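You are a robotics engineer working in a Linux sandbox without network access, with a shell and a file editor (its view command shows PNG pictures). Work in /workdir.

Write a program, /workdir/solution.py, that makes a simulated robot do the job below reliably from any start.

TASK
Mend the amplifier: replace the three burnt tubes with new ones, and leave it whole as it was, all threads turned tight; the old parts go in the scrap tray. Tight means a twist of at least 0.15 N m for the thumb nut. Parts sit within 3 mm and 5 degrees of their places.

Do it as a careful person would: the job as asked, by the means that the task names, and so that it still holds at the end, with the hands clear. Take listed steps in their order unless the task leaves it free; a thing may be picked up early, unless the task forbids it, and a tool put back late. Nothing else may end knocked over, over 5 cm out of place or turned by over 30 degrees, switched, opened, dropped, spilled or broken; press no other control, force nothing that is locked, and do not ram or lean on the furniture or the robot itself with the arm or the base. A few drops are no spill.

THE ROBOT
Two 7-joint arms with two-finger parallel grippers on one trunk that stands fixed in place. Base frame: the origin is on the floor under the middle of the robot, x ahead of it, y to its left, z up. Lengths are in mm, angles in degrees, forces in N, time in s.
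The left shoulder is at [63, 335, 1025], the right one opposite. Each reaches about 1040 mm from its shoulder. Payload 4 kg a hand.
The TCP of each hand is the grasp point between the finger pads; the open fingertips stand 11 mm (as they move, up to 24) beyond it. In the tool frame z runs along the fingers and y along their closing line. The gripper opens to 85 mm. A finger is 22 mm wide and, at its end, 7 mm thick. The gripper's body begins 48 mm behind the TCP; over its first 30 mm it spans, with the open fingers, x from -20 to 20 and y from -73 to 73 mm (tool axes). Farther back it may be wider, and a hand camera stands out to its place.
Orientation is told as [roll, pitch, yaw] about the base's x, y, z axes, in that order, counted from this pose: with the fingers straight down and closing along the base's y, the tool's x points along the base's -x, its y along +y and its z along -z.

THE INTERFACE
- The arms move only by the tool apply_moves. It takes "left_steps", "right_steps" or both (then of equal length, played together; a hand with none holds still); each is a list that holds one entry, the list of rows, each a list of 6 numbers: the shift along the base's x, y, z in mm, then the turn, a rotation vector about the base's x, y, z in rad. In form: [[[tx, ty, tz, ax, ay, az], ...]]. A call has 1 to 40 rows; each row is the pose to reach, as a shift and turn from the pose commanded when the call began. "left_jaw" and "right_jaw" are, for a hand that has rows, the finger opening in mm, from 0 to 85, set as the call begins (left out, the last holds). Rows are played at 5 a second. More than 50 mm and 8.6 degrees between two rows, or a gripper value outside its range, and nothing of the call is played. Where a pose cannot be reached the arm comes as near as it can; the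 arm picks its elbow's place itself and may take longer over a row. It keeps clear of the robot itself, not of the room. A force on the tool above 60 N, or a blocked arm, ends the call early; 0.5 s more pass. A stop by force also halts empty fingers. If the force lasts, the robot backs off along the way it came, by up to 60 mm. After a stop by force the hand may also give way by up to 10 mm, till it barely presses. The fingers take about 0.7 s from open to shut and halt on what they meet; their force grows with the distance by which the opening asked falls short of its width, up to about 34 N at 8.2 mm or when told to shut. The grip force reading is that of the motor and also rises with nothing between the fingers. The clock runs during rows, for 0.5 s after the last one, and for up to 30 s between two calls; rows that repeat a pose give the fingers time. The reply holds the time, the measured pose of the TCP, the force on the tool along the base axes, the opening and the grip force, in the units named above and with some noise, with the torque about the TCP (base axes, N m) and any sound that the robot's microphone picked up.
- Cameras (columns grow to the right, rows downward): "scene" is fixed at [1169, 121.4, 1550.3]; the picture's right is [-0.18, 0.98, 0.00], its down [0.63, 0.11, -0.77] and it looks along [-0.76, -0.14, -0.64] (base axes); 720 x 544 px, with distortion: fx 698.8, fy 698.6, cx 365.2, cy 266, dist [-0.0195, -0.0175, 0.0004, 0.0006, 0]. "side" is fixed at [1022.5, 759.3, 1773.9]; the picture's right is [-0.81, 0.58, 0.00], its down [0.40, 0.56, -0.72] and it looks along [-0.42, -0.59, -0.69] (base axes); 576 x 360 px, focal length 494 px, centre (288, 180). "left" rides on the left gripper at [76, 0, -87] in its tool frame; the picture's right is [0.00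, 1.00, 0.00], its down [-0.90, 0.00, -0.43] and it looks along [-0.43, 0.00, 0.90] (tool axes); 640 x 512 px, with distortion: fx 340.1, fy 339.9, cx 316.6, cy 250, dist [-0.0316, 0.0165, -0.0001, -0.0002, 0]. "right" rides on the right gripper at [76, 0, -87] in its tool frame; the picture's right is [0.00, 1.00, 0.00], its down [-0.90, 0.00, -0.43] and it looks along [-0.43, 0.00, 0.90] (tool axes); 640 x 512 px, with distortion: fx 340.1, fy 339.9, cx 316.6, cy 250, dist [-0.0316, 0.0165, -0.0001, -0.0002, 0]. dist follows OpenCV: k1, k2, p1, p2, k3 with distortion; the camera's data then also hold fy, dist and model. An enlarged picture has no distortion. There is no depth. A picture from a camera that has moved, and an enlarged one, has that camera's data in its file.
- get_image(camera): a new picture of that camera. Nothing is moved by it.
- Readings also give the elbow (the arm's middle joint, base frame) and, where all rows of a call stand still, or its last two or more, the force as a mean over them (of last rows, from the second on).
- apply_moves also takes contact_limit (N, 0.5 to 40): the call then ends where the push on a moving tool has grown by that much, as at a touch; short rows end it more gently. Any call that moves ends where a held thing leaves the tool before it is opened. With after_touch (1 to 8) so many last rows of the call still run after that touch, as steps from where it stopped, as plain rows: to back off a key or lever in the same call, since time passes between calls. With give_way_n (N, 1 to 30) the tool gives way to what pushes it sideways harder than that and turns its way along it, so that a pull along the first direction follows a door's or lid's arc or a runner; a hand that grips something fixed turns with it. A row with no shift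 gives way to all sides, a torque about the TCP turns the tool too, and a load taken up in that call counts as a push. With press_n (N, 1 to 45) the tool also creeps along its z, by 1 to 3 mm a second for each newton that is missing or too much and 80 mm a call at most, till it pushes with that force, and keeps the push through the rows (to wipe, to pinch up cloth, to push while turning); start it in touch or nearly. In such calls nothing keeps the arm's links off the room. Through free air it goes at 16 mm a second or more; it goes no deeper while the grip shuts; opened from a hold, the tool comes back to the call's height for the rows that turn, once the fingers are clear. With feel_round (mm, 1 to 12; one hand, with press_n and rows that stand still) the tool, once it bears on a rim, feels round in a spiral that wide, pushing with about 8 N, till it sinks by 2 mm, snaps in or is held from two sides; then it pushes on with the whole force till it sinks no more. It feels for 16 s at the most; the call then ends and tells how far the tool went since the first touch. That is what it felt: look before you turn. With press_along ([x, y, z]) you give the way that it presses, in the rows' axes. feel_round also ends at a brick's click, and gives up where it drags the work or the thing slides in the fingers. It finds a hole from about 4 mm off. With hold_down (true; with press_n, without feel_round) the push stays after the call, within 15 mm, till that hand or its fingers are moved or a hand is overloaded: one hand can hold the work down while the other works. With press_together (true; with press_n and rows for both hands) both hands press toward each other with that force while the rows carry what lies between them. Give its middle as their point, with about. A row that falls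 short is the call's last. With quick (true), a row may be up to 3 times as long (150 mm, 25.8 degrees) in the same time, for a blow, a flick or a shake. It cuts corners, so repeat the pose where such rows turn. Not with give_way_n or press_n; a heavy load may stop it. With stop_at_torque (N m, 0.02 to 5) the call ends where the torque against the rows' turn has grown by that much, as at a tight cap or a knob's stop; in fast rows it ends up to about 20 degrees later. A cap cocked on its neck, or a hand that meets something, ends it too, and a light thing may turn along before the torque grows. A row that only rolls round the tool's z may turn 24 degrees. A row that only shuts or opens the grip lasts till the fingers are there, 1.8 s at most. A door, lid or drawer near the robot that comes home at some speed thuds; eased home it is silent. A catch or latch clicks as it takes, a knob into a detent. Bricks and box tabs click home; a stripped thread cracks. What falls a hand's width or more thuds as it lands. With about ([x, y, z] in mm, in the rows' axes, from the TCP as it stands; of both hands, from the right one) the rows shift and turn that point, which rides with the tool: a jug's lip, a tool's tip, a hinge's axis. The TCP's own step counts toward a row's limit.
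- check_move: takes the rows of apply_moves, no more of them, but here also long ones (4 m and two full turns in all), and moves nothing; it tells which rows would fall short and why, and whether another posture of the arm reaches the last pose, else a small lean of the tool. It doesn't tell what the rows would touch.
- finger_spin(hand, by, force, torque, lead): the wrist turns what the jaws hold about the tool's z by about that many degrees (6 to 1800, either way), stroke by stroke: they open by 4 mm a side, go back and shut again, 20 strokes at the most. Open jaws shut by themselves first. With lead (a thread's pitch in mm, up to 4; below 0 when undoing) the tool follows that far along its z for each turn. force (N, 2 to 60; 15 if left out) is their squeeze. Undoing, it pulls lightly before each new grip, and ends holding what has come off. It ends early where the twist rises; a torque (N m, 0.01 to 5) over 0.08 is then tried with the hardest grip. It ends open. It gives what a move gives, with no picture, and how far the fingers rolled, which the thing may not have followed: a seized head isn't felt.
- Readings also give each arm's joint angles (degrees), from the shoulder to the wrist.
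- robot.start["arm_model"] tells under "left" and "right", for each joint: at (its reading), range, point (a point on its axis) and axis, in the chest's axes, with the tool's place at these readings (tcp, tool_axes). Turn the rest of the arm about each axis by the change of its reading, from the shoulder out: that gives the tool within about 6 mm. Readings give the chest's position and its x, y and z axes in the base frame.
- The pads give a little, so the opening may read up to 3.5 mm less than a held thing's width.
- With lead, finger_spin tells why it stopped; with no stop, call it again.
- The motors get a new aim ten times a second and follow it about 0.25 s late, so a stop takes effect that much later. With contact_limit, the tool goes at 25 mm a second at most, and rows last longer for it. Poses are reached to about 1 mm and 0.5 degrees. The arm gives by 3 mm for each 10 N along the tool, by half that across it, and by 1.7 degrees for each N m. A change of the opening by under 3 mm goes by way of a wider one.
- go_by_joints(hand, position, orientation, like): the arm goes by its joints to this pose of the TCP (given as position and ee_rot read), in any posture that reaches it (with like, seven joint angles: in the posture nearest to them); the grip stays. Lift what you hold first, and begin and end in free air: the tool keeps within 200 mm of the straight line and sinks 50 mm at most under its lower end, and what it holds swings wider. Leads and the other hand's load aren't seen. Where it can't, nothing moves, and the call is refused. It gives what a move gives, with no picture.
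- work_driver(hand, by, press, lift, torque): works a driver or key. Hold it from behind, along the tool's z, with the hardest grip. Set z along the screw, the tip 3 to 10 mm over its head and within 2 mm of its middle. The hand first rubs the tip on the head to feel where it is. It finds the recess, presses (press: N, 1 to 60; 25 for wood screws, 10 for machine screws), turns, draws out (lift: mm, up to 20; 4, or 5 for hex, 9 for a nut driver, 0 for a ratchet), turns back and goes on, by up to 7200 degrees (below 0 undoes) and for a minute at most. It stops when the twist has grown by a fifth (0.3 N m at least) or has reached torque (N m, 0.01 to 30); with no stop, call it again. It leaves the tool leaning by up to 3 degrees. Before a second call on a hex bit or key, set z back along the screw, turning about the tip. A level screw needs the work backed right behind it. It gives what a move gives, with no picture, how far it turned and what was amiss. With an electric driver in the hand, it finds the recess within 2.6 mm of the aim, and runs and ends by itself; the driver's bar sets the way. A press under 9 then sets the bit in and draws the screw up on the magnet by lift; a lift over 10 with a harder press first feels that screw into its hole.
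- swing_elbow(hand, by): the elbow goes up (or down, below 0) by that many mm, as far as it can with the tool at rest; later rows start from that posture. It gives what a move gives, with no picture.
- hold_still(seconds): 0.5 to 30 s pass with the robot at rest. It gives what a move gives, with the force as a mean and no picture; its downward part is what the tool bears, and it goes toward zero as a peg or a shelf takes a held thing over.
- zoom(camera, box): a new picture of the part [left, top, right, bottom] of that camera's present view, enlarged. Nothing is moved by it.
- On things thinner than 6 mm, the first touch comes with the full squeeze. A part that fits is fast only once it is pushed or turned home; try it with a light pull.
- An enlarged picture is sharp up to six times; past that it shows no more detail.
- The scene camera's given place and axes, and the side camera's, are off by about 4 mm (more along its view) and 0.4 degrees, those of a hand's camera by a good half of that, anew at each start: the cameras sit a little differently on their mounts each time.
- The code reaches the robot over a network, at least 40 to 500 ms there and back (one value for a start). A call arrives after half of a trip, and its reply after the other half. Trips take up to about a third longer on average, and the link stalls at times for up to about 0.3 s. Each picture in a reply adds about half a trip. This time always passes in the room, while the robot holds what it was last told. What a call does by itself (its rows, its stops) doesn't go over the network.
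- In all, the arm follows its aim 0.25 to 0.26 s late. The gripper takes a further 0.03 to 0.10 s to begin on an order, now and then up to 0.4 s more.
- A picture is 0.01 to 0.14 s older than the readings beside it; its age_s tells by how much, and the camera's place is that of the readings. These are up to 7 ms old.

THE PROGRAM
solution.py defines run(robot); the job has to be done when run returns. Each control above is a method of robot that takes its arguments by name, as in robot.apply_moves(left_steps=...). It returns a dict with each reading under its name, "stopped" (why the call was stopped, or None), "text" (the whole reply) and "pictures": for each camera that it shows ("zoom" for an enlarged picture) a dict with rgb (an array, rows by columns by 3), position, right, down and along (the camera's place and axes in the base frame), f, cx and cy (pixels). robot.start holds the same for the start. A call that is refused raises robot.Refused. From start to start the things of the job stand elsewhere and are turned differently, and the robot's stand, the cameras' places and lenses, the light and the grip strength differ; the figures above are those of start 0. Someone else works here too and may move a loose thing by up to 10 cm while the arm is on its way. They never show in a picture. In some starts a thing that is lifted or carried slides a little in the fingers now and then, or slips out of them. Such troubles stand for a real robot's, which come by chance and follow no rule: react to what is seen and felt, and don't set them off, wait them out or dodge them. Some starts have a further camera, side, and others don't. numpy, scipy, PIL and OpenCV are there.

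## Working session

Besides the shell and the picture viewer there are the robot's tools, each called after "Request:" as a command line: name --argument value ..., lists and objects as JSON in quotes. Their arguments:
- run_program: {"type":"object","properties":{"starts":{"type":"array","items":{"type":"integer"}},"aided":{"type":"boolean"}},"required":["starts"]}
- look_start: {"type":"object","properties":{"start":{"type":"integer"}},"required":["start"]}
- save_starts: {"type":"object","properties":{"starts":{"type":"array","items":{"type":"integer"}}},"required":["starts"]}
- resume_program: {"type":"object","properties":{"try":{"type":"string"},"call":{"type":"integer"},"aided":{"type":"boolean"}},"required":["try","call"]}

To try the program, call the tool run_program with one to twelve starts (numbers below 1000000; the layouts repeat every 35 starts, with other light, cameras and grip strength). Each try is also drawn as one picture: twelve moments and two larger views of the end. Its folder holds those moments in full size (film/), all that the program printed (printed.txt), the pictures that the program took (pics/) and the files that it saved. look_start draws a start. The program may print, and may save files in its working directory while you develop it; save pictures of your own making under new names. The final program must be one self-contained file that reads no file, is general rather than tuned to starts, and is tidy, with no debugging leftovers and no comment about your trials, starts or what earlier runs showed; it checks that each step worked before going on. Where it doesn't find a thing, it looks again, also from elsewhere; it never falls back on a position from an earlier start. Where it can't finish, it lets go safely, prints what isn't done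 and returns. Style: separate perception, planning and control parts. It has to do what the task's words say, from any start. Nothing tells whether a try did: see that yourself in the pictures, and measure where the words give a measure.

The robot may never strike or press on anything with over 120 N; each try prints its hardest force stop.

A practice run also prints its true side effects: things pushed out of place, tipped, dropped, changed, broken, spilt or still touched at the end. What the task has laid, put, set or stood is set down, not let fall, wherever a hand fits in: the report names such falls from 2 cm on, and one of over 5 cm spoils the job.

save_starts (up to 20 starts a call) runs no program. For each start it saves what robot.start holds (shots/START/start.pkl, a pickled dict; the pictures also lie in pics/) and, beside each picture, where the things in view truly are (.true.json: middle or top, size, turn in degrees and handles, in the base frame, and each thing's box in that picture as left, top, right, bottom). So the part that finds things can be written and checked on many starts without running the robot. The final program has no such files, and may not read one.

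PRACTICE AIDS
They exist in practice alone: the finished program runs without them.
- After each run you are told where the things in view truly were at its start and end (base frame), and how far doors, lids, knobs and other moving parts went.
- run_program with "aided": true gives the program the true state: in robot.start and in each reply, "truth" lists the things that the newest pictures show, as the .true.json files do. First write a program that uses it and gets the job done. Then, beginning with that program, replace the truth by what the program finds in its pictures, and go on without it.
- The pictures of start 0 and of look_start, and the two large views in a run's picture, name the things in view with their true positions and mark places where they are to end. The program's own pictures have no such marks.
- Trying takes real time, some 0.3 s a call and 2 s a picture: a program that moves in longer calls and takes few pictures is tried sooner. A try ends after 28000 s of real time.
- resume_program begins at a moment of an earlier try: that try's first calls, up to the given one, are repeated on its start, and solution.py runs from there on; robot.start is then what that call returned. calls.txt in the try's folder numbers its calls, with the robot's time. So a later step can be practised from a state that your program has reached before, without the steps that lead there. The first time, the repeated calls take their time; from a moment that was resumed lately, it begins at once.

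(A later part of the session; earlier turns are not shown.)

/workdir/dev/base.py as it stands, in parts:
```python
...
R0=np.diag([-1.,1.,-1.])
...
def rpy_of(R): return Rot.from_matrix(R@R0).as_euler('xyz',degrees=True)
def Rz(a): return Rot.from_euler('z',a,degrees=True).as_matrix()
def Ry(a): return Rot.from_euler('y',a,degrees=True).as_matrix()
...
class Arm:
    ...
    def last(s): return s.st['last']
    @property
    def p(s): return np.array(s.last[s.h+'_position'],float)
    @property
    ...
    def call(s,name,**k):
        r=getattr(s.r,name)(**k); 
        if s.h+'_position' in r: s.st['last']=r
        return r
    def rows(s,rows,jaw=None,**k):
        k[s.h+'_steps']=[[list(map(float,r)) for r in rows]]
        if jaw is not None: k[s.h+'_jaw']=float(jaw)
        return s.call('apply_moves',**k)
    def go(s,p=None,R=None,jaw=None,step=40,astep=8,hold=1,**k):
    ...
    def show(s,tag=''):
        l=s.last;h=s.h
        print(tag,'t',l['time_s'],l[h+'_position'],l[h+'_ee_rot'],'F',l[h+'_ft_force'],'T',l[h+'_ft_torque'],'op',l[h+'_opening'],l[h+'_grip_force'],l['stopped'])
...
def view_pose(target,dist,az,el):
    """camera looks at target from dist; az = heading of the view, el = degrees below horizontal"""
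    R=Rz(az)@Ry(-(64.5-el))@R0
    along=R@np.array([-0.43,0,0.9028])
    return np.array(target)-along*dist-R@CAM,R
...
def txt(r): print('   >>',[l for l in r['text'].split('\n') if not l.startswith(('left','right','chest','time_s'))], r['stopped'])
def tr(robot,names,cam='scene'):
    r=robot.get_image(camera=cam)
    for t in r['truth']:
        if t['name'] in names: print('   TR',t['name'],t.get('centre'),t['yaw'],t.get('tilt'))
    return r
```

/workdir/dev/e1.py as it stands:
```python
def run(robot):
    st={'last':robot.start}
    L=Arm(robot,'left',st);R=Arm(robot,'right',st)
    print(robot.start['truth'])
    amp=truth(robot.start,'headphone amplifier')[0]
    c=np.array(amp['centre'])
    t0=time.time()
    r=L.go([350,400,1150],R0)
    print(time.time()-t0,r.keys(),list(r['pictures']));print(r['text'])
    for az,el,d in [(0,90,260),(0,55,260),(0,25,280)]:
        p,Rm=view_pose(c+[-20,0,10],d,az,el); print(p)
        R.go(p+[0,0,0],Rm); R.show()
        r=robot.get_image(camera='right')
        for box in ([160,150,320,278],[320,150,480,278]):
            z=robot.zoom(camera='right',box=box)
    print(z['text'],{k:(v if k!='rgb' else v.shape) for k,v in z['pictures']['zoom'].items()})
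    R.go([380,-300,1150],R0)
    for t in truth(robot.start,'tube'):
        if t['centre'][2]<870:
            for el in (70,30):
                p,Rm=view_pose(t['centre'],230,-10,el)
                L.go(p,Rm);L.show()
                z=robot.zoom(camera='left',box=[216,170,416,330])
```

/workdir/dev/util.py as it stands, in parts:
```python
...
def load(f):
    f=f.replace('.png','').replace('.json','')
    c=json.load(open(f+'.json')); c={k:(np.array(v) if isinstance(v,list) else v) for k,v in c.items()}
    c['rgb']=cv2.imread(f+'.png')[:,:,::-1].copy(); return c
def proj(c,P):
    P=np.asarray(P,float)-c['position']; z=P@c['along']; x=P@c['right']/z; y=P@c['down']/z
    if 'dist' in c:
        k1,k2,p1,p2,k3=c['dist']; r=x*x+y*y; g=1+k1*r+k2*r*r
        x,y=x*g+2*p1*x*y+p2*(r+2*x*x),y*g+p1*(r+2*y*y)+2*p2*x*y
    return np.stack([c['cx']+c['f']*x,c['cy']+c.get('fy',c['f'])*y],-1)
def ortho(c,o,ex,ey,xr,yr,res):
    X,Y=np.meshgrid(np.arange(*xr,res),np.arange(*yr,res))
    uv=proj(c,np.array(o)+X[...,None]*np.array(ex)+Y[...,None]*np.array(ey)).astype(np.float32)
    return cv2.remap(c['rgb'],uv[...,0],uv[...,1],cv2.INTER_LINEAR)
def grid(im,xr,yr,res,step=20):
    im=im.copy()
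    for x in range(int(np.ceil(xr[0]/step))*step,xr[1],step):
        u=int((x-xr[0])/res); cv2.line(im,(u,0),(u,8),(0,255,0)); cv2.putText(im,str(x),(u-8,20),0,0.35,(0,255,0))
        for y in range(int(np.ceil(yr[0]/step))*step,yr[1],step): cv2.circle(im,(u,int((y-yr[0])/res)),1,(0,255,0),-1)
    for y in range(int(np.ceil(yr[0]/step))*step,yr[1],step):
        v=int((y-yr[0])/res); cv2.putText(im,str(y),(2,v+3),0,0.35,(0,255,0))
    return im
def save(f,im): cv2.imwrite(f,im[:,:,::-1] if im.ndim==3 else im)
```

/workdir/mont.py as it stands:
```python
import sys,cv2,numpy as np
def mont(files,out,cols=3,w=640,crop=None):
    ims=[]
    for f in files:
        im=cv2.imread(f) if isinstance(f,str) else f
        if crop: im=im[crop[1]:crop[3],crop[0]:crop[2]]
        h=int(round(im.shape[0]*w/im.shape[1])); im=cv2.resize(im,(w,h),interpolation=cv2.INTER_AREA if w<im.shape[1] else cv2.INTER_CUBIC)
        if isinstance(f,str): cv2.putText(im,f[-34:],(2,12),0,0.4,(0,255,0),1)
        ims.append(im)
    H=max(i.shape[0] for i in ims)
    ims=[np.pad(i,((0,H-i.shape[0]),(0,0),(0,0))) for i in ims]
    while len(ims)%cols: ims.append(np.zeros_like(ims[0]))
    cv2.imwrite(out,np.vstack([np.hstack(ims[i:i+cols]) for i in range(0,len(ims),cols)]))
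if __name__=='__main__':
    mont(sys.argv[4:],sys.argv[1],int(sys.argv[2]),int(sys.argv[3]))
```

View /workdir/m.png

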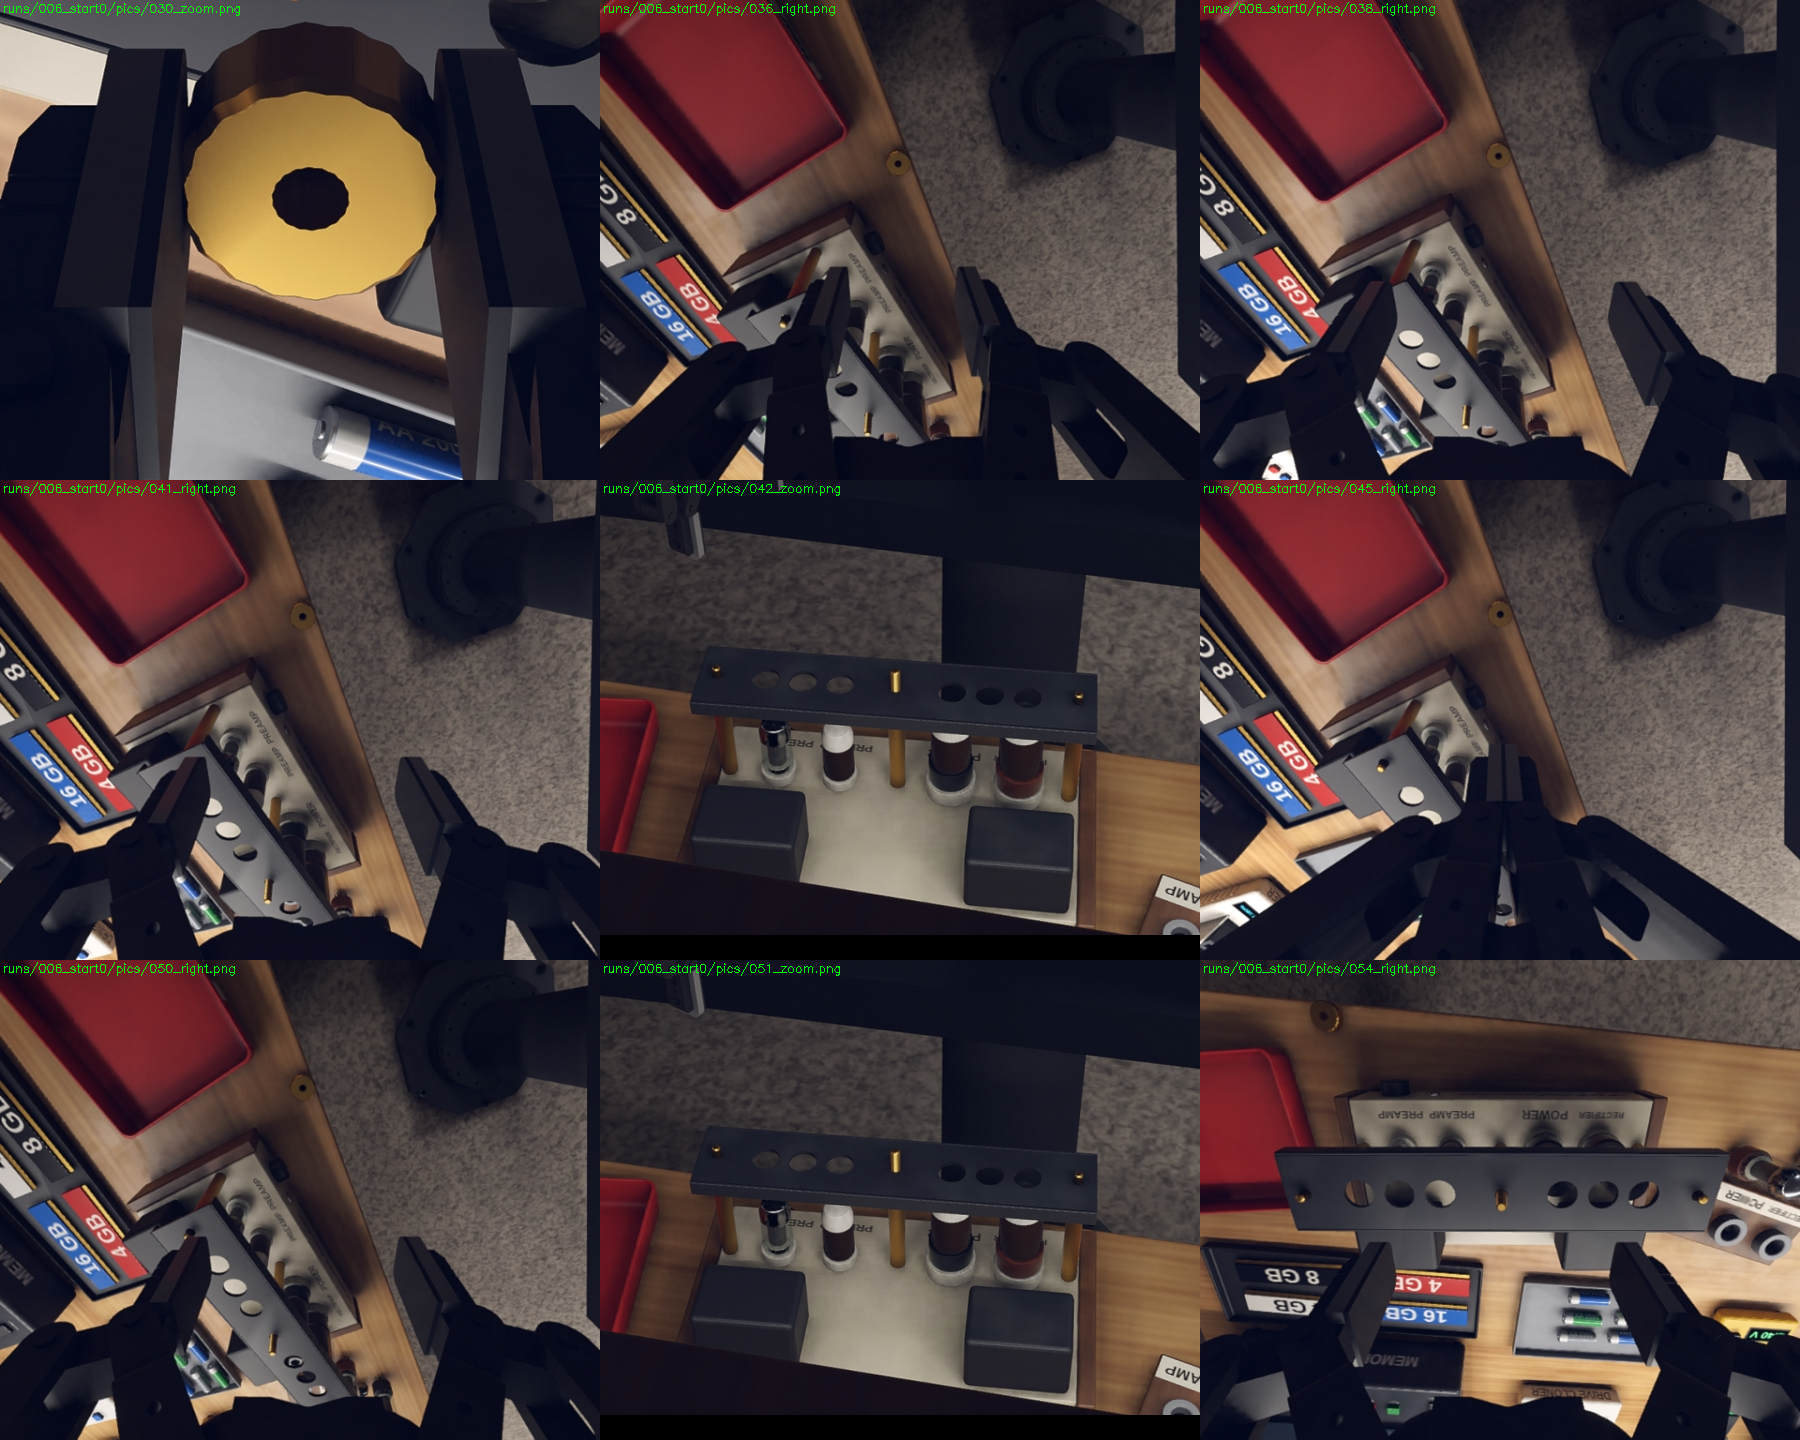

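```bash
cd /workdir; cat > dev/m1.py <<'E'
from util import *
a=np.radians(5); ex=np.array([np.cos(a),np.sin(a),0]); ey=np.array([-np.sin(a),np.cos(a),0]); ez=np.array([0,0,1.])
N=np.array([601,-10,0.])
out=[]
for f,z in [('../runs/006_start0/pics/054_right',944),('../runs/006_start0/pics/051_zoom',900),('../runs/006_start0/pics/051_zoom',850),('../runs/003_start0/pics/008_right',850)]:
    c=load(f); xr=(-150,150);yr=(-70,130)
    im=grid(ortho(c,N+ez*z,ey,ex,xr,yr,0.35),xr,yr,0.35); cv2.putText(im,str(z),(40,50),0,0.7,(255,255,0)); out.append(im)
save('../m.png',np.vstack([np.hstack(out[:2]),np.hstack(out[2:])]))
import pickle
from scipy.spatial.transform import Rotation as Rot
for s in range(0,8):
    st=pickle.load(open(f'../shots/{s}/start.pkl','rb'))
    for h in('left','right'):
        R=Rot.from_euler('xyz',st[h+'_ee_rot'],degrees=True).as_matrix()@np.diag([-1,1,-1.]); c=st['pictures'][h]
        print(s,h,np.round(R.T@(c['position']-st[h+'_position']),1),np.round(R.T@c['along'],4),np.round(R.T@c['right'],4),c['f'],c['rgb'].shape,st[h+'_ee_rot'],st[h+'_joint angles'][6])
E
cd dev; python3 m1.py
```

```text
0 left [ 75.3   0.2 -86.7] [-4.300e-01 -6.000e-04  9.028e-01] [-2.e-04  1.e+00  6.e-04] 340.1 (512, 640, 3) [0.0, 0.0, 0.0] 146.6
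0 right [ 75.8  -0.4 -87.8] [-0.4296 -0.0013  0.903 ] [-5.0e-04  1.0e+00  1.2e-03] 340.1 (512, 640, 3) [0.1, -0.1, 0.0] 149.4
1 left [ 75.9  -0.6 -86.5] [-4.320e-01 -3.000e-04  9.019e-01] [-1.1e-03  1.0e+00 -1.0e-04] 340.1 (512, 640, 3) [-0.1, 0.0, 0.0] 144.7
1 right [ 76.    0.9 -87.4] [-0.4311 -0.0011  0.9023] [-1.e-03  1.e+00  6.e-04] 340.1 (512, 640, 3) [0.0, 0.0, 0.0] 148.4
2 left [ 75.4  -0.3 -86.7] [-4.302e-01 -3.000e-04  9.028e-01] [5.e-04 1.e+00 5.e-04] 340.1 (512, 640, 3) [0.0, 0.0, 0.0] -139.5
2 right [ 75.8   0.3 -87.1] [-0.43   -0.0013  0.9029] [3.0e-04 1.0e+00 1.5e-03] 340.1 (512, 640, 3) [0.1, -0.1, 0.0] 149.3
3 left [ 75.6  -0.3 -86.9] [-0.4314 -0.0016  0.9022] [-0.001   1.      0.0012] 340.1 (512, 640, 3) [0.0, 0.0, 0.0] 137.8
3 right [ 76.3   0.2 -87.4] [-4.317e-01 -5.000e-04  9.020e-01] [7.e-04 1.e+00 1.e-03] 340.1 (512, 640, 3) [0.0, 0.0, -0.1] 156.1
4 left [ 75.9  -0.5 -86.6] [-0.4301  0.001   0.9027] [ 1.2e-03  1.0e+00 -5.0e-04] 340.1 (512, 640, 3) [0.0, 0.0, 0.0] 144.3
4 right [ 76.    0.5 -87.3] [-4.305e-01  8.000e-04  9.026e-01] [ 1.e-03  1.e+00 -5.e-04] 340.1 (512, 640, 3) [0.0, 0.0, 0.0] 146.2
5 left [ 75.9  -0.2 -86.5] [-4.308e-01  4.000e-04  9.025e-01] [-0.0018  1.     -0.0014] 340.1 (512, 640, 3) [0.0, 0.0, 0.0] 143.3
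5 right [ 75.7   0.2 -87.3] [-0.4301  0.0012  0.9028] [-0.0012  1.     -0.0018] 340.1 (512, 640, 3) [0.0, -0.1, -0.1] 138.8
6 left [ 76.1   0.5 -86.8] [-0.4307  0.0022  0.9026] [ 6.0e-04  1.0e+00 -2.2e-03] 340.1 (512, 640, 3) [0.0, 0.0, 0.0] 141.4
6 right [ 75.   -0.4 -87.3] [-0.4316  0.0028  0.902 ] [ 8.0e-04  1.0e+00 -2.8e-03] 340.1 (512, 640, 3) [0.0, 0.0, 0.0] 150.7
7 left [ 76.   -0.4 -86.6] [-4.331e-01  2.000e-04  9.013e-01] [1.1e-03 1.0e+00 3.0e-04] 340.1 (512, 640, 3) [0.0, 0.0, 0.0] 142.0
7 right [ 76.1   0.8 -87.2] [-4.323e-01  6.000e-04  9.017e-01] [ 1.e-03  1.e+00 -2.e-04] 340.1 (512, 640, 3) [0.0, 0.0, 0.0] 153.3
```

View /workdir/m.png

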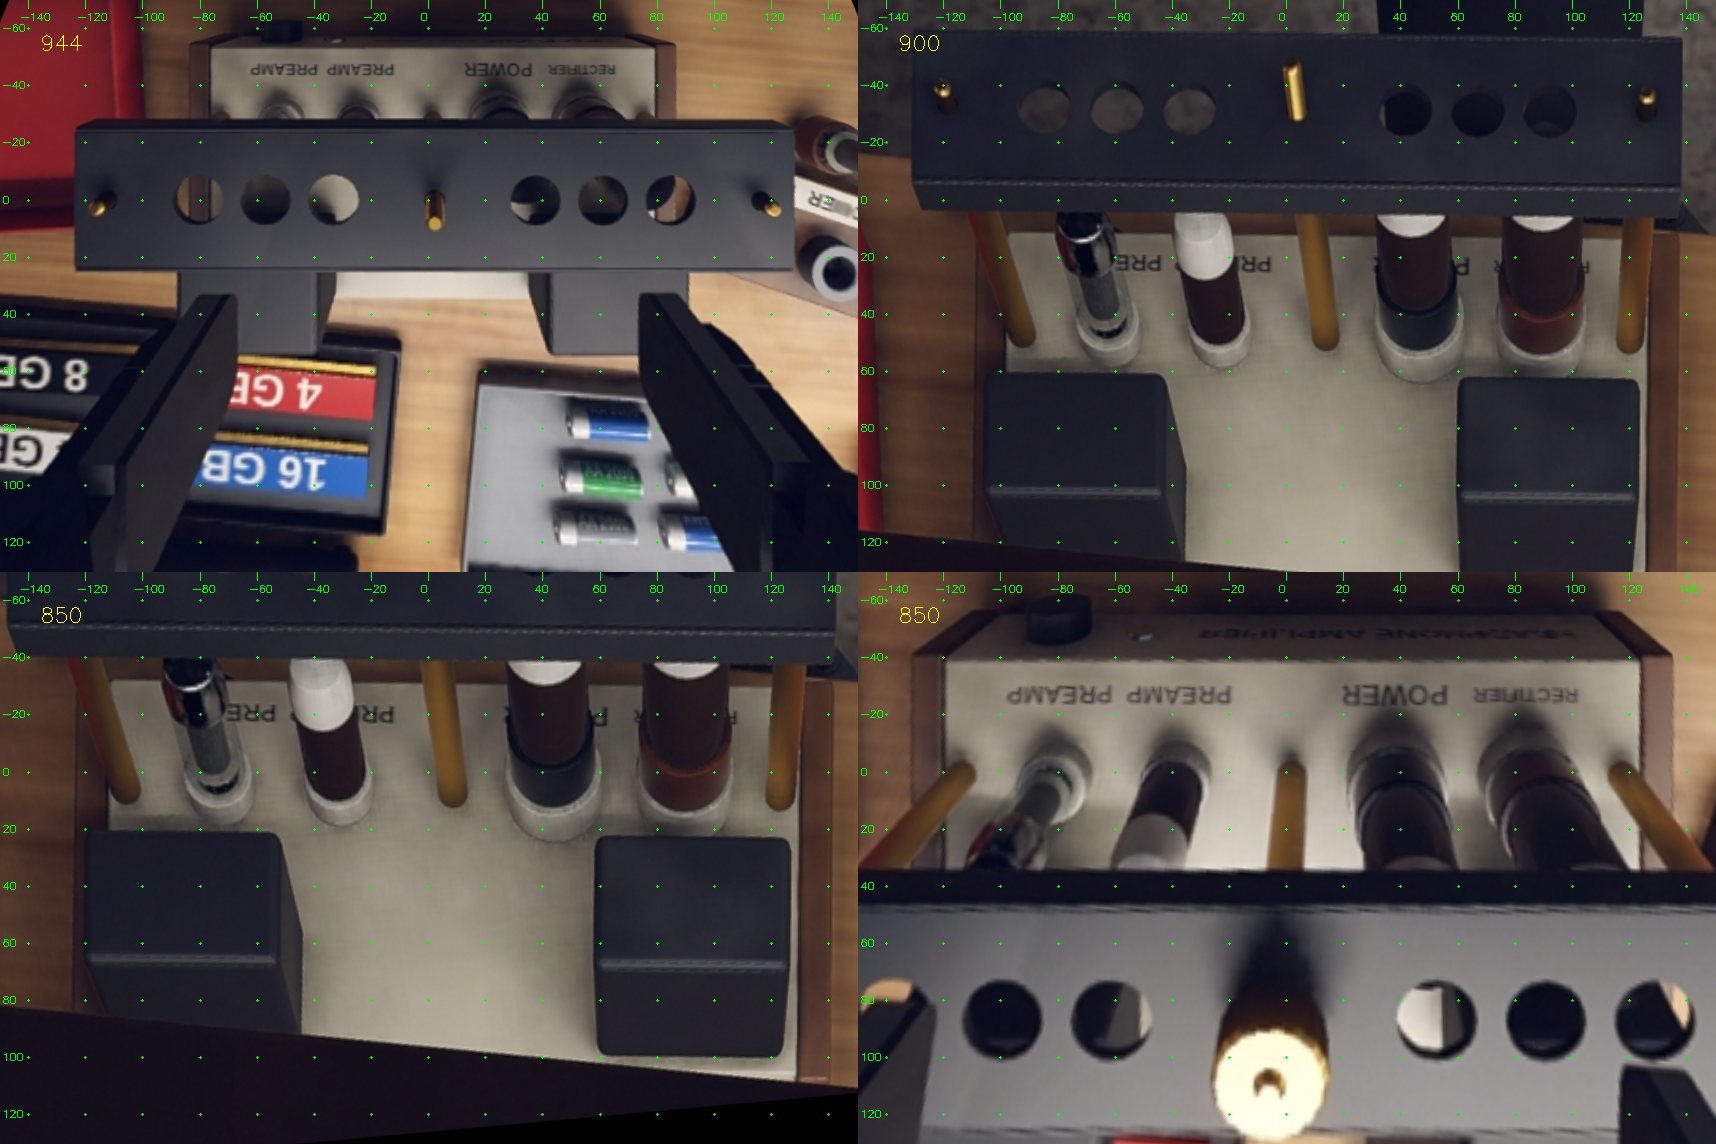

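```bash
cd /workdir; cat >> dev/base.py <<'E'
def turn(A,p,y0,y1,jaw=None):
    n=int(np.ceil(abs(y1-y0)/80))
    p0=A.p
    for i in range(n): A.go(p0+(np.array(p)-p0)*(i+1)/n,Rz(y0+(y1-y0)*(i+1)/n)@R0,jaw=jaw,hold=0)
def fine(A,p,R=None,**k):
    A.go(p,R,**k)
    if np.linalg.norm(A.p-p)>0.3: A.go(p,R)
E
cat > dev/e4.py <<'E'
def run(robot):
    st={'last':robot.start}
    L=Arm(robot,'left',st);R=Arm(robot,'right',st)
    N=np.array([601,-10,944.]); A=Rz(5)
    R.call('hold_still',seconds=0.5)
    r=R.call('finger_spin',hand='right',by=-1080,force=20,lead=-1.0)
    R.go(R.p+[0,0,30],step=10);R.show()
    r=robot.check_move(right_steps=[[[0,0,0,0,0,1.2]]]);print(r)
    r=robot.check_move(right_steps=[[[0,0,0,0,0,-1.5],[300,0,0,0,0,-3.0]]]);print(r)
    r=robot.check_move(right_steps=[[[0,0,0,0,0,-1.5],[20,0,0,0,0,-3.0]]]);print(r)
    turn(R,N+A@[78,0,70],25,-175);R.show();print(R.last['right_joint angles'])
    R.go(N+A@[78,0,-50],contact_limit=8);R.show()
    r=R.go(N+A@[78,0,-80],contact_limit=3);R.show('nut down')
    R.go(jaw=36,hold=3);R.go(R.p+[0,0,150])
    tr(robot,['thumb nut'],'right')
    turn(R,N+[0,0,90],-175,-85,jaw=75);R.show()
    robot.get_image(camera='right')
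    fine(R,N+A@[0,0,40]);R.go(N+A@[0,0,2],contact_limit=8);R.show()
    robot.get_image(camera='right')
    R.go(jaw=0,hold=4);R.show('guard grip')
    r=R.go(R.p+[0,0,30],step=5,hold=3);R.show('guard up')
    tr(robot,['tube guard'],'right')
    R.go(R.p+A@[75,0,0],step=20);R.show()
    r=R.go(R.p+[0,0,-90],contact_limit=4);R.show('guard down')
    R.go(jaw=70,hold=3);R.go(R.p+[0,0,130]);
    tr(robot,['tube guard'],'right');robot.zoom(camera='scene',box=[220,300,480,500])
    turn(R,N+[-10,0,60],-85,5,jaw=85);R.show()
    robot.get_image(camera='right')
    robot.zoom(camera='right',box=[160,150,480,406])
    turn(R,N+A@[0,82,60],5,-85,jaw=45)
    fine(R,N+A@[0,82,20]);R.go(N+A@[0,82,-25],contact_limit=8);R.show()
    R.go(jaw=0,hold=4);R.show('tube grip')
    robot.get_image(camera='right')
    p=R.p
    for i in range(8):
        R.rows([[0,0,2,0,0,0]]*3);R.show('pull')
    tr(robot,['burnt tube','headphone amplifier'],'right')
E
cat dev/base.py dev/e4.py > solution.py
```

```text
(no output)
```

Request:
resume_program --try "runs/004_start0" --call 17 --aided true

```text
start 0: the program ran to its end; ended at 300 s after 50 calls; force stops 0; side effects: tamp rectifier burnt is still touched; picture: runs/007_start0/film.png
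truly, at the start (base frame, mm): headphone amplifier middle [625.0, -8.0, 880.0], turned -85.0 degrees; tube guard middle [601.0, -10.0, 938.0], turned -85.0 degrees; tube middle [604.0, 236.0, 839.0], turned -160.0 degrees; tube middle [565.0, 304.0, 837.0], turned -54.0 degrees; tube middle [614.0, 301.0, 811.0], turned -102.0 degrees; tube middle [608.0, -91.0, 879.0], turned -85.0 degrees; thumb nut middle [601.0, -10.0, 951.0], turned -85.0 degrees; burnt tube middle [594.0, 72.0, 892.0], turned -85.0 degrees; burnt tube middle [598.0, 26.0, 890.0], turned -85.0 degrees; burnt tube middle [605.0, -50.0, 879.0], turned -85.0 degrees; tamp scrap top [625.0, -281.0, 804.0], turned -82.0 degrees; scrap tray middle [625.0, -281.0, 815.0], turned -82.0 degrees
truly, at the end (base frame, mm): headphone amplifier middle [626.0, -8.0, 880.0], turned -85.0 degrees; tube guard middle [633.0, -4.0, 877.0], turned -86.0 degrees; tube middle [604.0, 236.0, 839.0], turned -160.0 degrees; tube middle [565.0, 304.0, 837.0], turned -54.0 degrees; tube middle [614.0, 301.0, 811.0], turned -102.0 degrees; tube middle [609.0, -91.0, 879.0], turned -85.0 degrees; thumb nut middle [680.0, -4.0, 858.0], turned -33.0 degrees; burnt tube middle [593.0, 71.0, 907.0], turned -85.0 degrees; burnt tube middle [599.0, 26.0, 890.0], turned -85.0 degrees; burnt tube middle [605.0, -50.0, 879.0], turned -85.0 degrees; tamp scrap top [625.0, -281.0, 804.0], turned -82.0 degrees; tube holder middle [670.0, 247.0, 813.0], turned -104.0 degrees; rechargeable battery middle [796.0, 118.0, 811.0], turned -89.0 degrees; rechargeable battery middle [795.0, 184.0, 811.0], turned -90.0 degrees; rechargeable battery middle [831.0, 117.0, 811.0], turned -91.0 degrees; battery tray middle [840.0, 130.0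, 807.0], turned -90.0 degrees
truly, parts that move: test rig power switch turns from 0 (shut) to 24 (open) degrees: -0 at the start, -0 to -0 on the way, -0 at the end
, 1033.2] [0.3, -0.2, -84.5] F [0.3, 0.0, 1.3] T [0.02, 0.0, -0.04] op 75.5 0.0 None
 t 266.1 [603.1, -9.4, 948.6] [0.0, 0.1, -84.7] F [0.0, -0.4, 0.1] T [-0.01, -0.02, -0.01] op 75.5 0.0 None
guard grip t 268.2 [602.1, -9.0, 948.9] [-0.4, 0.1, -84.7] F [-2.4, -0.7, 0.4] T [-0.01, 0.06, -0.02] op 52.2 33.5 None
guard up t 270.6 [601.4, -8.4, 976.3] [-0.3, 0.1, -84.7] F [0.1, 0.7, -1.3] T [0.01, -0.01, -0.03] op 52.2 34.0 None
   TR tube guard [601.0, -9.0, 966.0] -85.0 1
 t 272.3 [654.6, -5.0, 989.7] [-1.0, 0.6, -84.3] F [-16.3, -1.1, 21.5] T [-0.07, 0.85, -0.02] op 52.2 34.1 None
STOP stopped in row 1 (right hand): the force on the tool changed by as much as was asked; the commanded pose now lies on the row's line, as far along as the tool got
guard down t 273.4 [652.1, -3.5, 987.0] [-1.6, 0.5, -84.2] F [-7.7, -0.6, 0.7] T [0.0, 0.21, -0.02] op 52.1 33.7 stopped in row 1 (right hand): the force on the tool changed by as much as was asked; the commanded pose now lies on the row's line, as far along as the tool got
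   TR tube guard [633.0, -4.0, 877.0] -86.0 115
 t 280.0 [590.6, -11.8, 1004.6] [0.0, -0.3, 5.1] F [-0.1, -0.2, 0.9] T [0.02, -0.01, -0.04] op 85.1 0.0 None
 t 288.6 [592.7, 72.1, 921.2] [0.4, -0.1, -85.1] F [0.2, -0.4, -0.8] T [-0.03, 0.01, 0.02] op 45.1 0.1 None
tube grip t 290.4 [594.2, 72.2, 921.3] [0.4, -0.1, -85.2] F [6.1, 2.1, 0.3] T [0.01, 0.14, 0.01] op 28.9 33.5 None
pull t 291.7 [594.2, 72.2, 921.3] [0.4, -0.1, -85.1] F [4.3, 2.4, -2.7] T [0.08, -0.06, -0.02] op 28.9 34.0 None
pull t 292.9 [594.2, 72.2, 921.3] [0.4, -0.1, -85.1] F [4.0, 2.7, -3.2] T [0.09, -0.06, 0.02] op 28.9 34.0 None
pull t 294.1 [594.2, 72.3, 921.3] [0.4, -0.1, -85.1] F [4.6, 2.0, -4.4] T [0.11, -0.1, -0.02] op 28.9 33.6 None
pull t 295.3 [593.1, 71.8, 929.6] [0.8, -0.1, -85.1] F [2.9, 0.3, 1.5] T [0.03, -0.2, 0.0] op 28.9 34.2 None
pull t 296.5 [593.1, 72.0, 930.6] [0.4, -0.1, -85.1] F [1.2, 0.5, 0.1] T [0.03, 0.03, 0.01] op 28.9 33.7 None
pull t 297.6 [593.1, 72.1, 932.5] [0.4, -0.1, -85.1] F [0.2, -0.9, -0.7] T [0.01, -0.02, 0.02] op 28.9 34.2 None
pull t 298.8 [592.7, 71.9, 934.4] [0.4, -0.1, -85.1] F [-0.3, 0.0, -0.3] T [-0.03, 0.04, -0.03] op 28.9 33.9 None
pull t 300.0 [592.9, 70.8, 936.2] [0.4, -0.1, -85.1] F [-0.7, -0.5, -0.5] T [0.01, 0.02, 0.03] op 28.9 33.7 None
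   TR headphone amplifier [626.0, -8.0, 880.0] -85.0 0
   TR burnt tube [593.0, 71.0, 907.0] -85.0 0
   TR burnt tube [599.0, 26.0, 890.0] -85.0 0
   TR burnt tube [605.0, -50.0, 879.0] -85.0 0
```

```bash
cd /workdir; cut -c1-700 runs/007_start0/printed.txt | head -22; python3 mont.py m.png 3 600 $(ls runs/007_start0/pics/*.png | grep -v -e 000_ | tail -9)
```

```text
 t 240.9 [601.7, -9.4, 1012.0] [1.5, -0.6, 25.3] F [-0.7, -0.1, -1.5] T [-0.01, 0.01, -0.03] op 23.8 33.7 None
{'stopped': None, 'text': 'right hand would fall short: row 1 (row 1: joint 6, 7 at its end (1 is at the shoulder); short by 2.0 mm and 43.0 degrees; another posture of the arm reaches the last pose)', 'right hand would fall short': 'row 1 (row 1: joint 6, 7 at its end (1 is at the shoulder); short by 2.0 mm and 43.0 degrees; another posture of the arm reaches the last pose)', 'truth': [{'name': 'headphone amplifier', 'centre': [625.0, -8.0, 880.0], 'size': [270.0, 154.0, 160.0], 'yaw': -85.0, 'tilt': 0, 'foot_top_z': [800.0, 960.0]}, {'name': 'tube guard', 'centre': [601.0, -10.0, 938.0], 'size': [256.0, 52.0, 11.0], 'yaw': -85.0, 'tilt': 0, 'foot_top_z': [933.0, 944.0]}, {'name': 'tube', '
{'stopped': None, 'text': 'right hand would fall short: row 2 (row 2: joint 4 at its end (1 is at the shoulder); short by 242.0 mm and 69.0 degrees; no clear posture reaches the last pose from here)', 'right hand would fall short': 'row 2 (row 2: joint 4 at its end (1 is at the shoulder); short by 242.0 mm and 69.0 degrees; no clear posture reaches the last pose from here)', 'truth': [{'name': 'headphone amplifier', 'centre': [625.0, -8.0, 880.0], 'size': [270.0, 154.0, 160.0], 'yaw': -85.0, 'tilt': 0, 'foot_top_z': [800.0, 960.0]}, {'name': 'tube guard', 'centre': [601.0, -10.0, 938.0], 'size': [256.0, 52.0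, 11.0], 'yaw': -85.0, 'tilt': 0, 'foot_top_z': [933.0, 944.0]}, {'name': 'tube', 'ce
{'stopped': None, 'text': 'every row is in reach', 'every row is in reach': '', 'truth': [{'name': 'headphone amplifier', 'centre': [625.0, -8.0, 880.0], 'size': [270.0, 154.0, 160.0], 'yaw': -85.0, 'tilt': 0, 'foot_top_z': [800.0, 960.0]}, {'name': 'tube guard', 'centre': [601.0, -10.0, 938.0], 'size': [256.0, 52.0, 11.0], 'yaw': -85.0, 'tilt': 0, 'foot_top_z': [933.0, 944.0]}, {'name': 'tube', 'centre': [604.0, 236.0, 839.0], 'size': [32.0, 32.0, 78.0], 'yaw': -160.0, 'tilt': 0, 'foot_top_z': [800.0, 879.0]}, {'name': 'tube', 'centre': [565.0, 304.0, 837.0], 'size': [30.0, 30.0, 74.0], 'yaw': -54.0, 'tilt': 0, 'foot_top_z': [800.0, 875.0]}, {'name': 'tube', 'centre': [614.0, 301.0, 811.0],
 t 248.6 [652.4, -7.9, 1014.0] [0.3, 0.5, -108.6] F [0.1, -0.4, -0.8] T [0.01, 0.03, 0.0] op 23.8 33.6 None
[28.0, 66.3, -54.2, 1.9, 53.4, 112.0, 41.6]
 t 254.3 [677.6, -4.6, 895.6] [-0.1, 0.5, -108.8] F [2.7, -0.1, 3.2] T [0.02, 0.38, -0.01] op 23.8 34.0 None
STOP stopped in row 1 (right hand): the force on the tool changed by as much as was asked; the commanded pose now lies on the row's line, as far along as the tool got
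nut down t 255.3 [678.5, -4.7, 894.1] [0.0, 0.4, -108.8] F [3.0, 1.0, 1.3] T [-0.05, 0.23, -0.02] op 23.8 33.9 stopped in row 1 (right hand): the force on the tool changed by as much as was asked; the commanded pose now lies on the row's line, as far along as the tool got
   TR thumb nut [679.0, -5.0, 858.0] -33.0 0
 t 261.4 [601.7, -11.8, 1033.2] [0.3, -0.2, -84.5] F [0.3, 0.0, 1.3] T [0.02, 0.0, -0.04] op 75.5 0.0 None
 t 266.1 [603.1, -9.4, 948.6] [0.0, 0.1, -84.7] F [0.0, -0.4, 0.1] T [-0.01, -0.02, -0.01] op 75.5 0.0 None
guard grip t 268.2 [602.1, -9.0, 948.9] [-0.4, 0.1, -84.7] F [-2.4, -0.7, 0.4] T [-0.01, 0.06, -0.02] op 52.2 33.5 None
guard up t 270.6 [601.4, -8.4, 976.3] [-0.3, 0.1, -84.7] F [0.1, 0.7, -1.3] T [0.01, -0.01, -0.03] op 52.2 34.0 None
   TR tube guard [601.0, -9.0, 966.0] -85.0 1
 t 272.3 [654.6, -5.0, 989.7] [-1.0, 0.6, -84.3] F [-16.3, -1.1, 21.5] T [-0.07, 0.85, -0.02] op 52.2 34.1 None
STOP stopped in row 1 (right hand): the force on the tool changed by as much as was asked; the commanded pose now lies on the row's line, as far along as the tool got
guard down t 273.4 [652.1, -3.5, 987.0] [-1.6, 0.5, -84.2] F [-7.7, -0.6, 0.7] T [0.0, 0.21, -0.02] op 52.1 33.7 stopped in row 1 (right hand): the force on the tool changed by as much as was asked; the commanded pose now lies on the row's line, as far along as the tool got
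   TR tube guard [633.0, -4.0, 877.0] -86.0 115
 t 280.0 [590.6, -11.8, 1004.6] [0.0, -0.3, 5.1] F [-0.1, -0.2, 0.9] T [0.02, -0.01, -0.04] op 85.1 0.0 None
 t 288.6 [592.7, 72.1, 921.2] [0.4, -0.1, -85.1] F [0.2, -0.4, -0.8] T [-0.03, 0.01, 0.02] op 45.1 0.1 None
tube grip t 290.4 [594.2, 72.2, 921.3] [0.4, -0.1, -85.2] F [6.1, 2.1, 0.3] T [0.01, 0.14, 0.01] op 28.9 33.5 None
```

View /workdir/m.png

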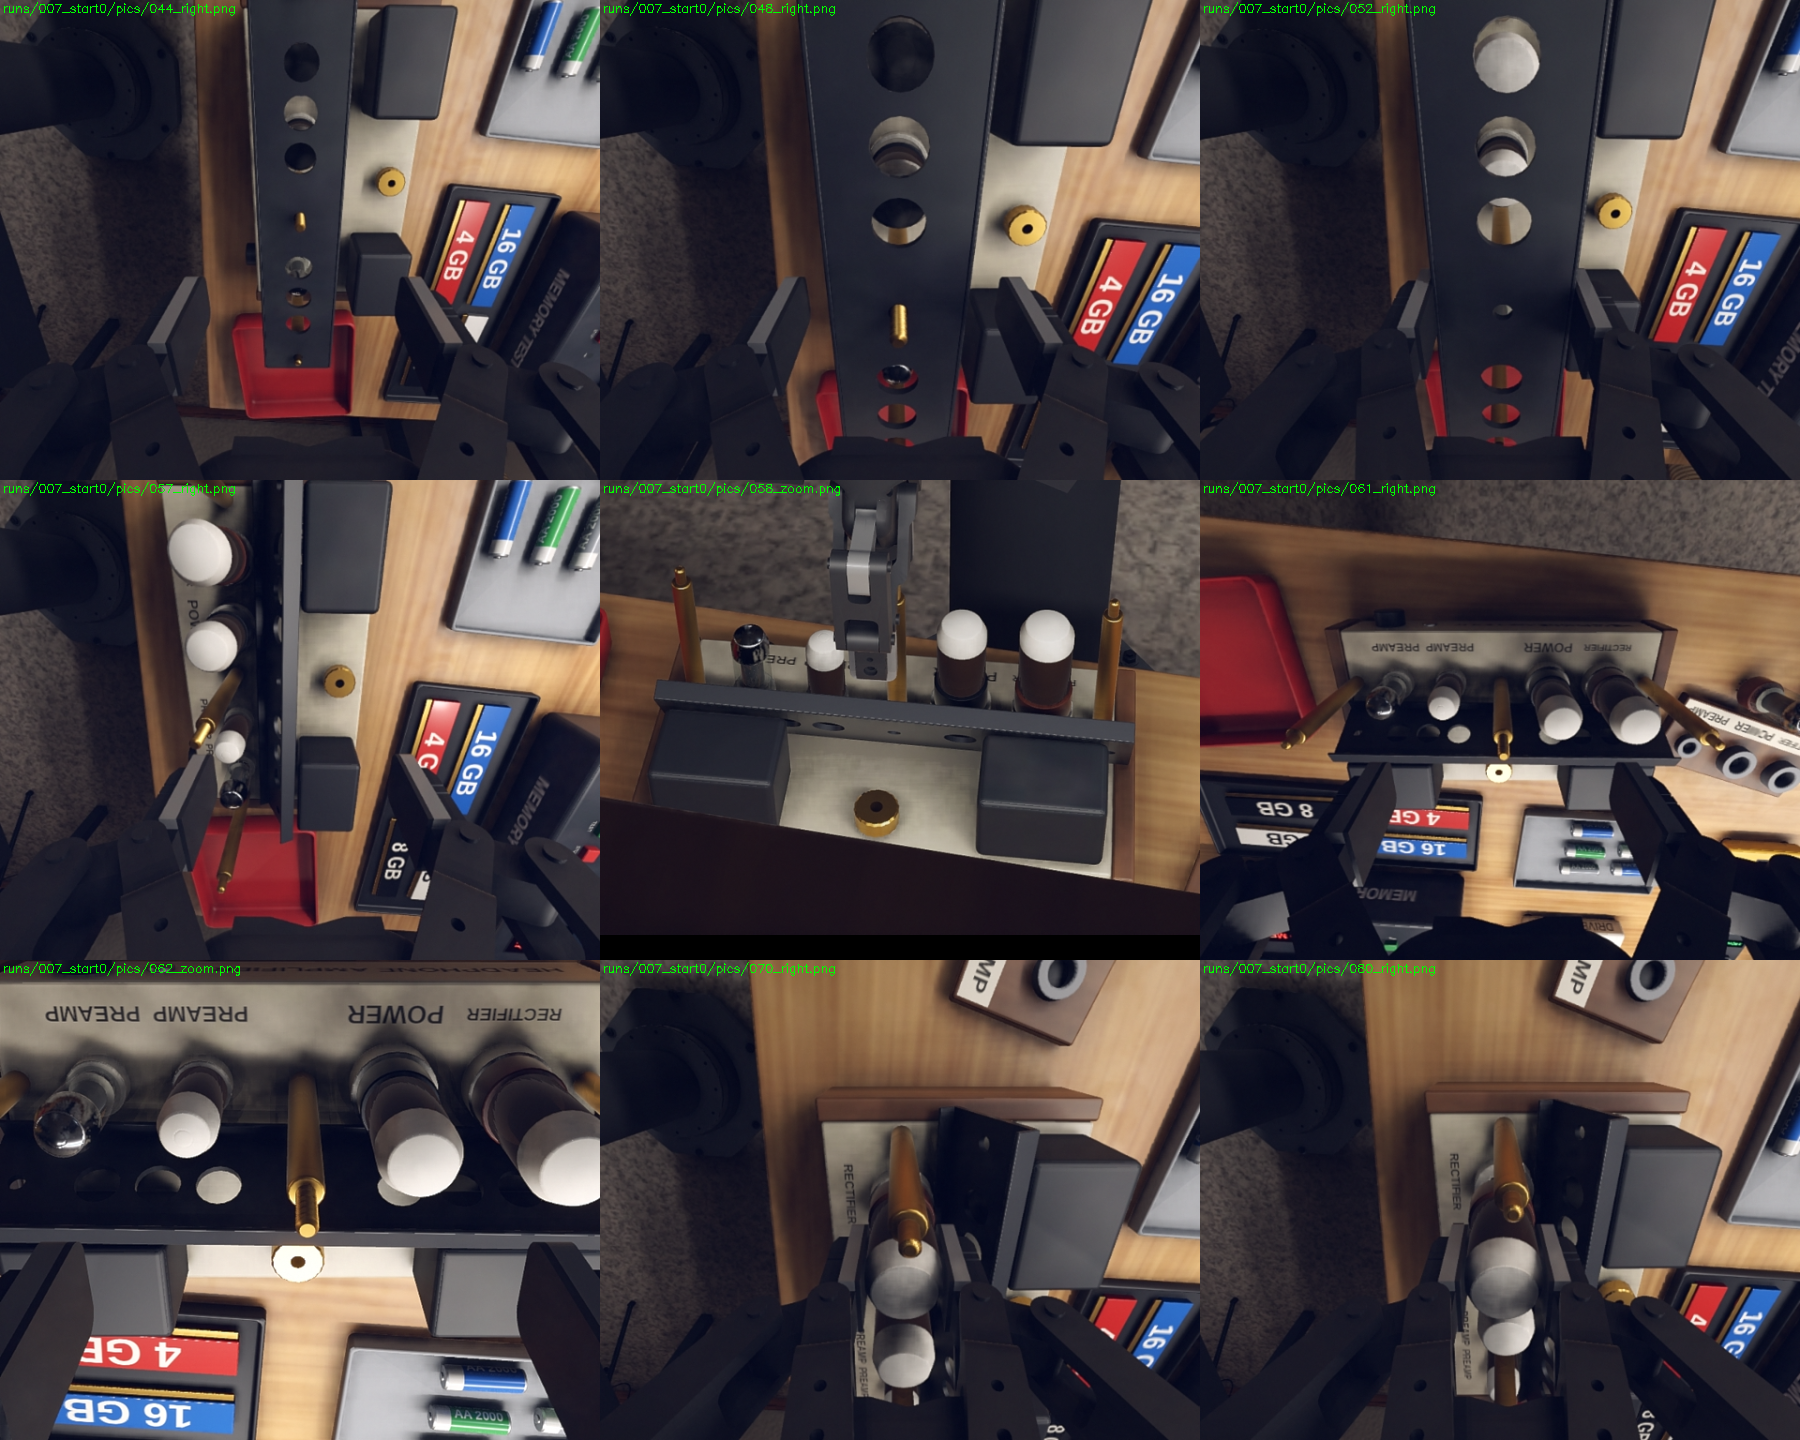

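```bash
cd /workdir; cat > dev/e5.py <<'E'
def J(A,tag=''): print(tag,A.last['time_s'],A.p,A.last[A.h+'_ee_rot'],A.last[A.h+'_joint angles'],A.last[A.h+'_elbow'])
def tilted(az,t,roll=0): return Rz(az)@Ry(-t)@Rz(roll)@R0
def run(robot):
    st={'last':robot.start}
    L=Arm(robot,'left',st);R=Arm(robot,'right',st)
    # left gripper photographed by the right camera
    L.go([480,150,1060],R0,jaw=30)
    p,Rm=view_pose([480,150,1120],330,90,8)
    r=R.call('go_by_joints',hand='right',position=list(p),orientation=list(rpy_of(Rm)));txt(r);J(R,'view')
    z=robot.zoom(camera='right',box=[180,130,460,354]);J(L)
    L.go(R=Rz(-90)@R0,jaw=30);z=robot.zoom(camera='right',box=[180,130,460,354]);J(L)
    L.go(jaw=45,hold=3);z=robot.zoom(camera='right',box=[180,130,460,354]);J(L)
    r=R.call('go_by_joints',hand='right',position=[420,-250,1100],orientation=[0,0,0]);txt(r);J(R,'back')
    L.go(R=R0)
    for p,az in [([600,70,1000],5),([660,-150,1000],10),([570,150,1000],-12),([600,300,960],0),([600,300,960],-30),([600,300,960],30),([600,300,960],70),([520,200,960],-60)]:
        L.go(p,tilted(az,45));J(L,f'L {p} {az}')
    L.go([400,350,1100],R0);J(L)
    for p,az in [([600,70,1000],5),([570,150,1000],-12),([620,-190,1000],18),([550,-190,1000],0),([620,-330,960],0)]:
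        R.go(p,tilted(az,45));J(R,f'R {p} {az}')
    R.go(R=tilted(0,45,-90));J(R);R.go(R=tilted(0,45,-179));J(R)
E
cat dev/base.py dev/e5.py > solution.py
```

```text
(no output)
```

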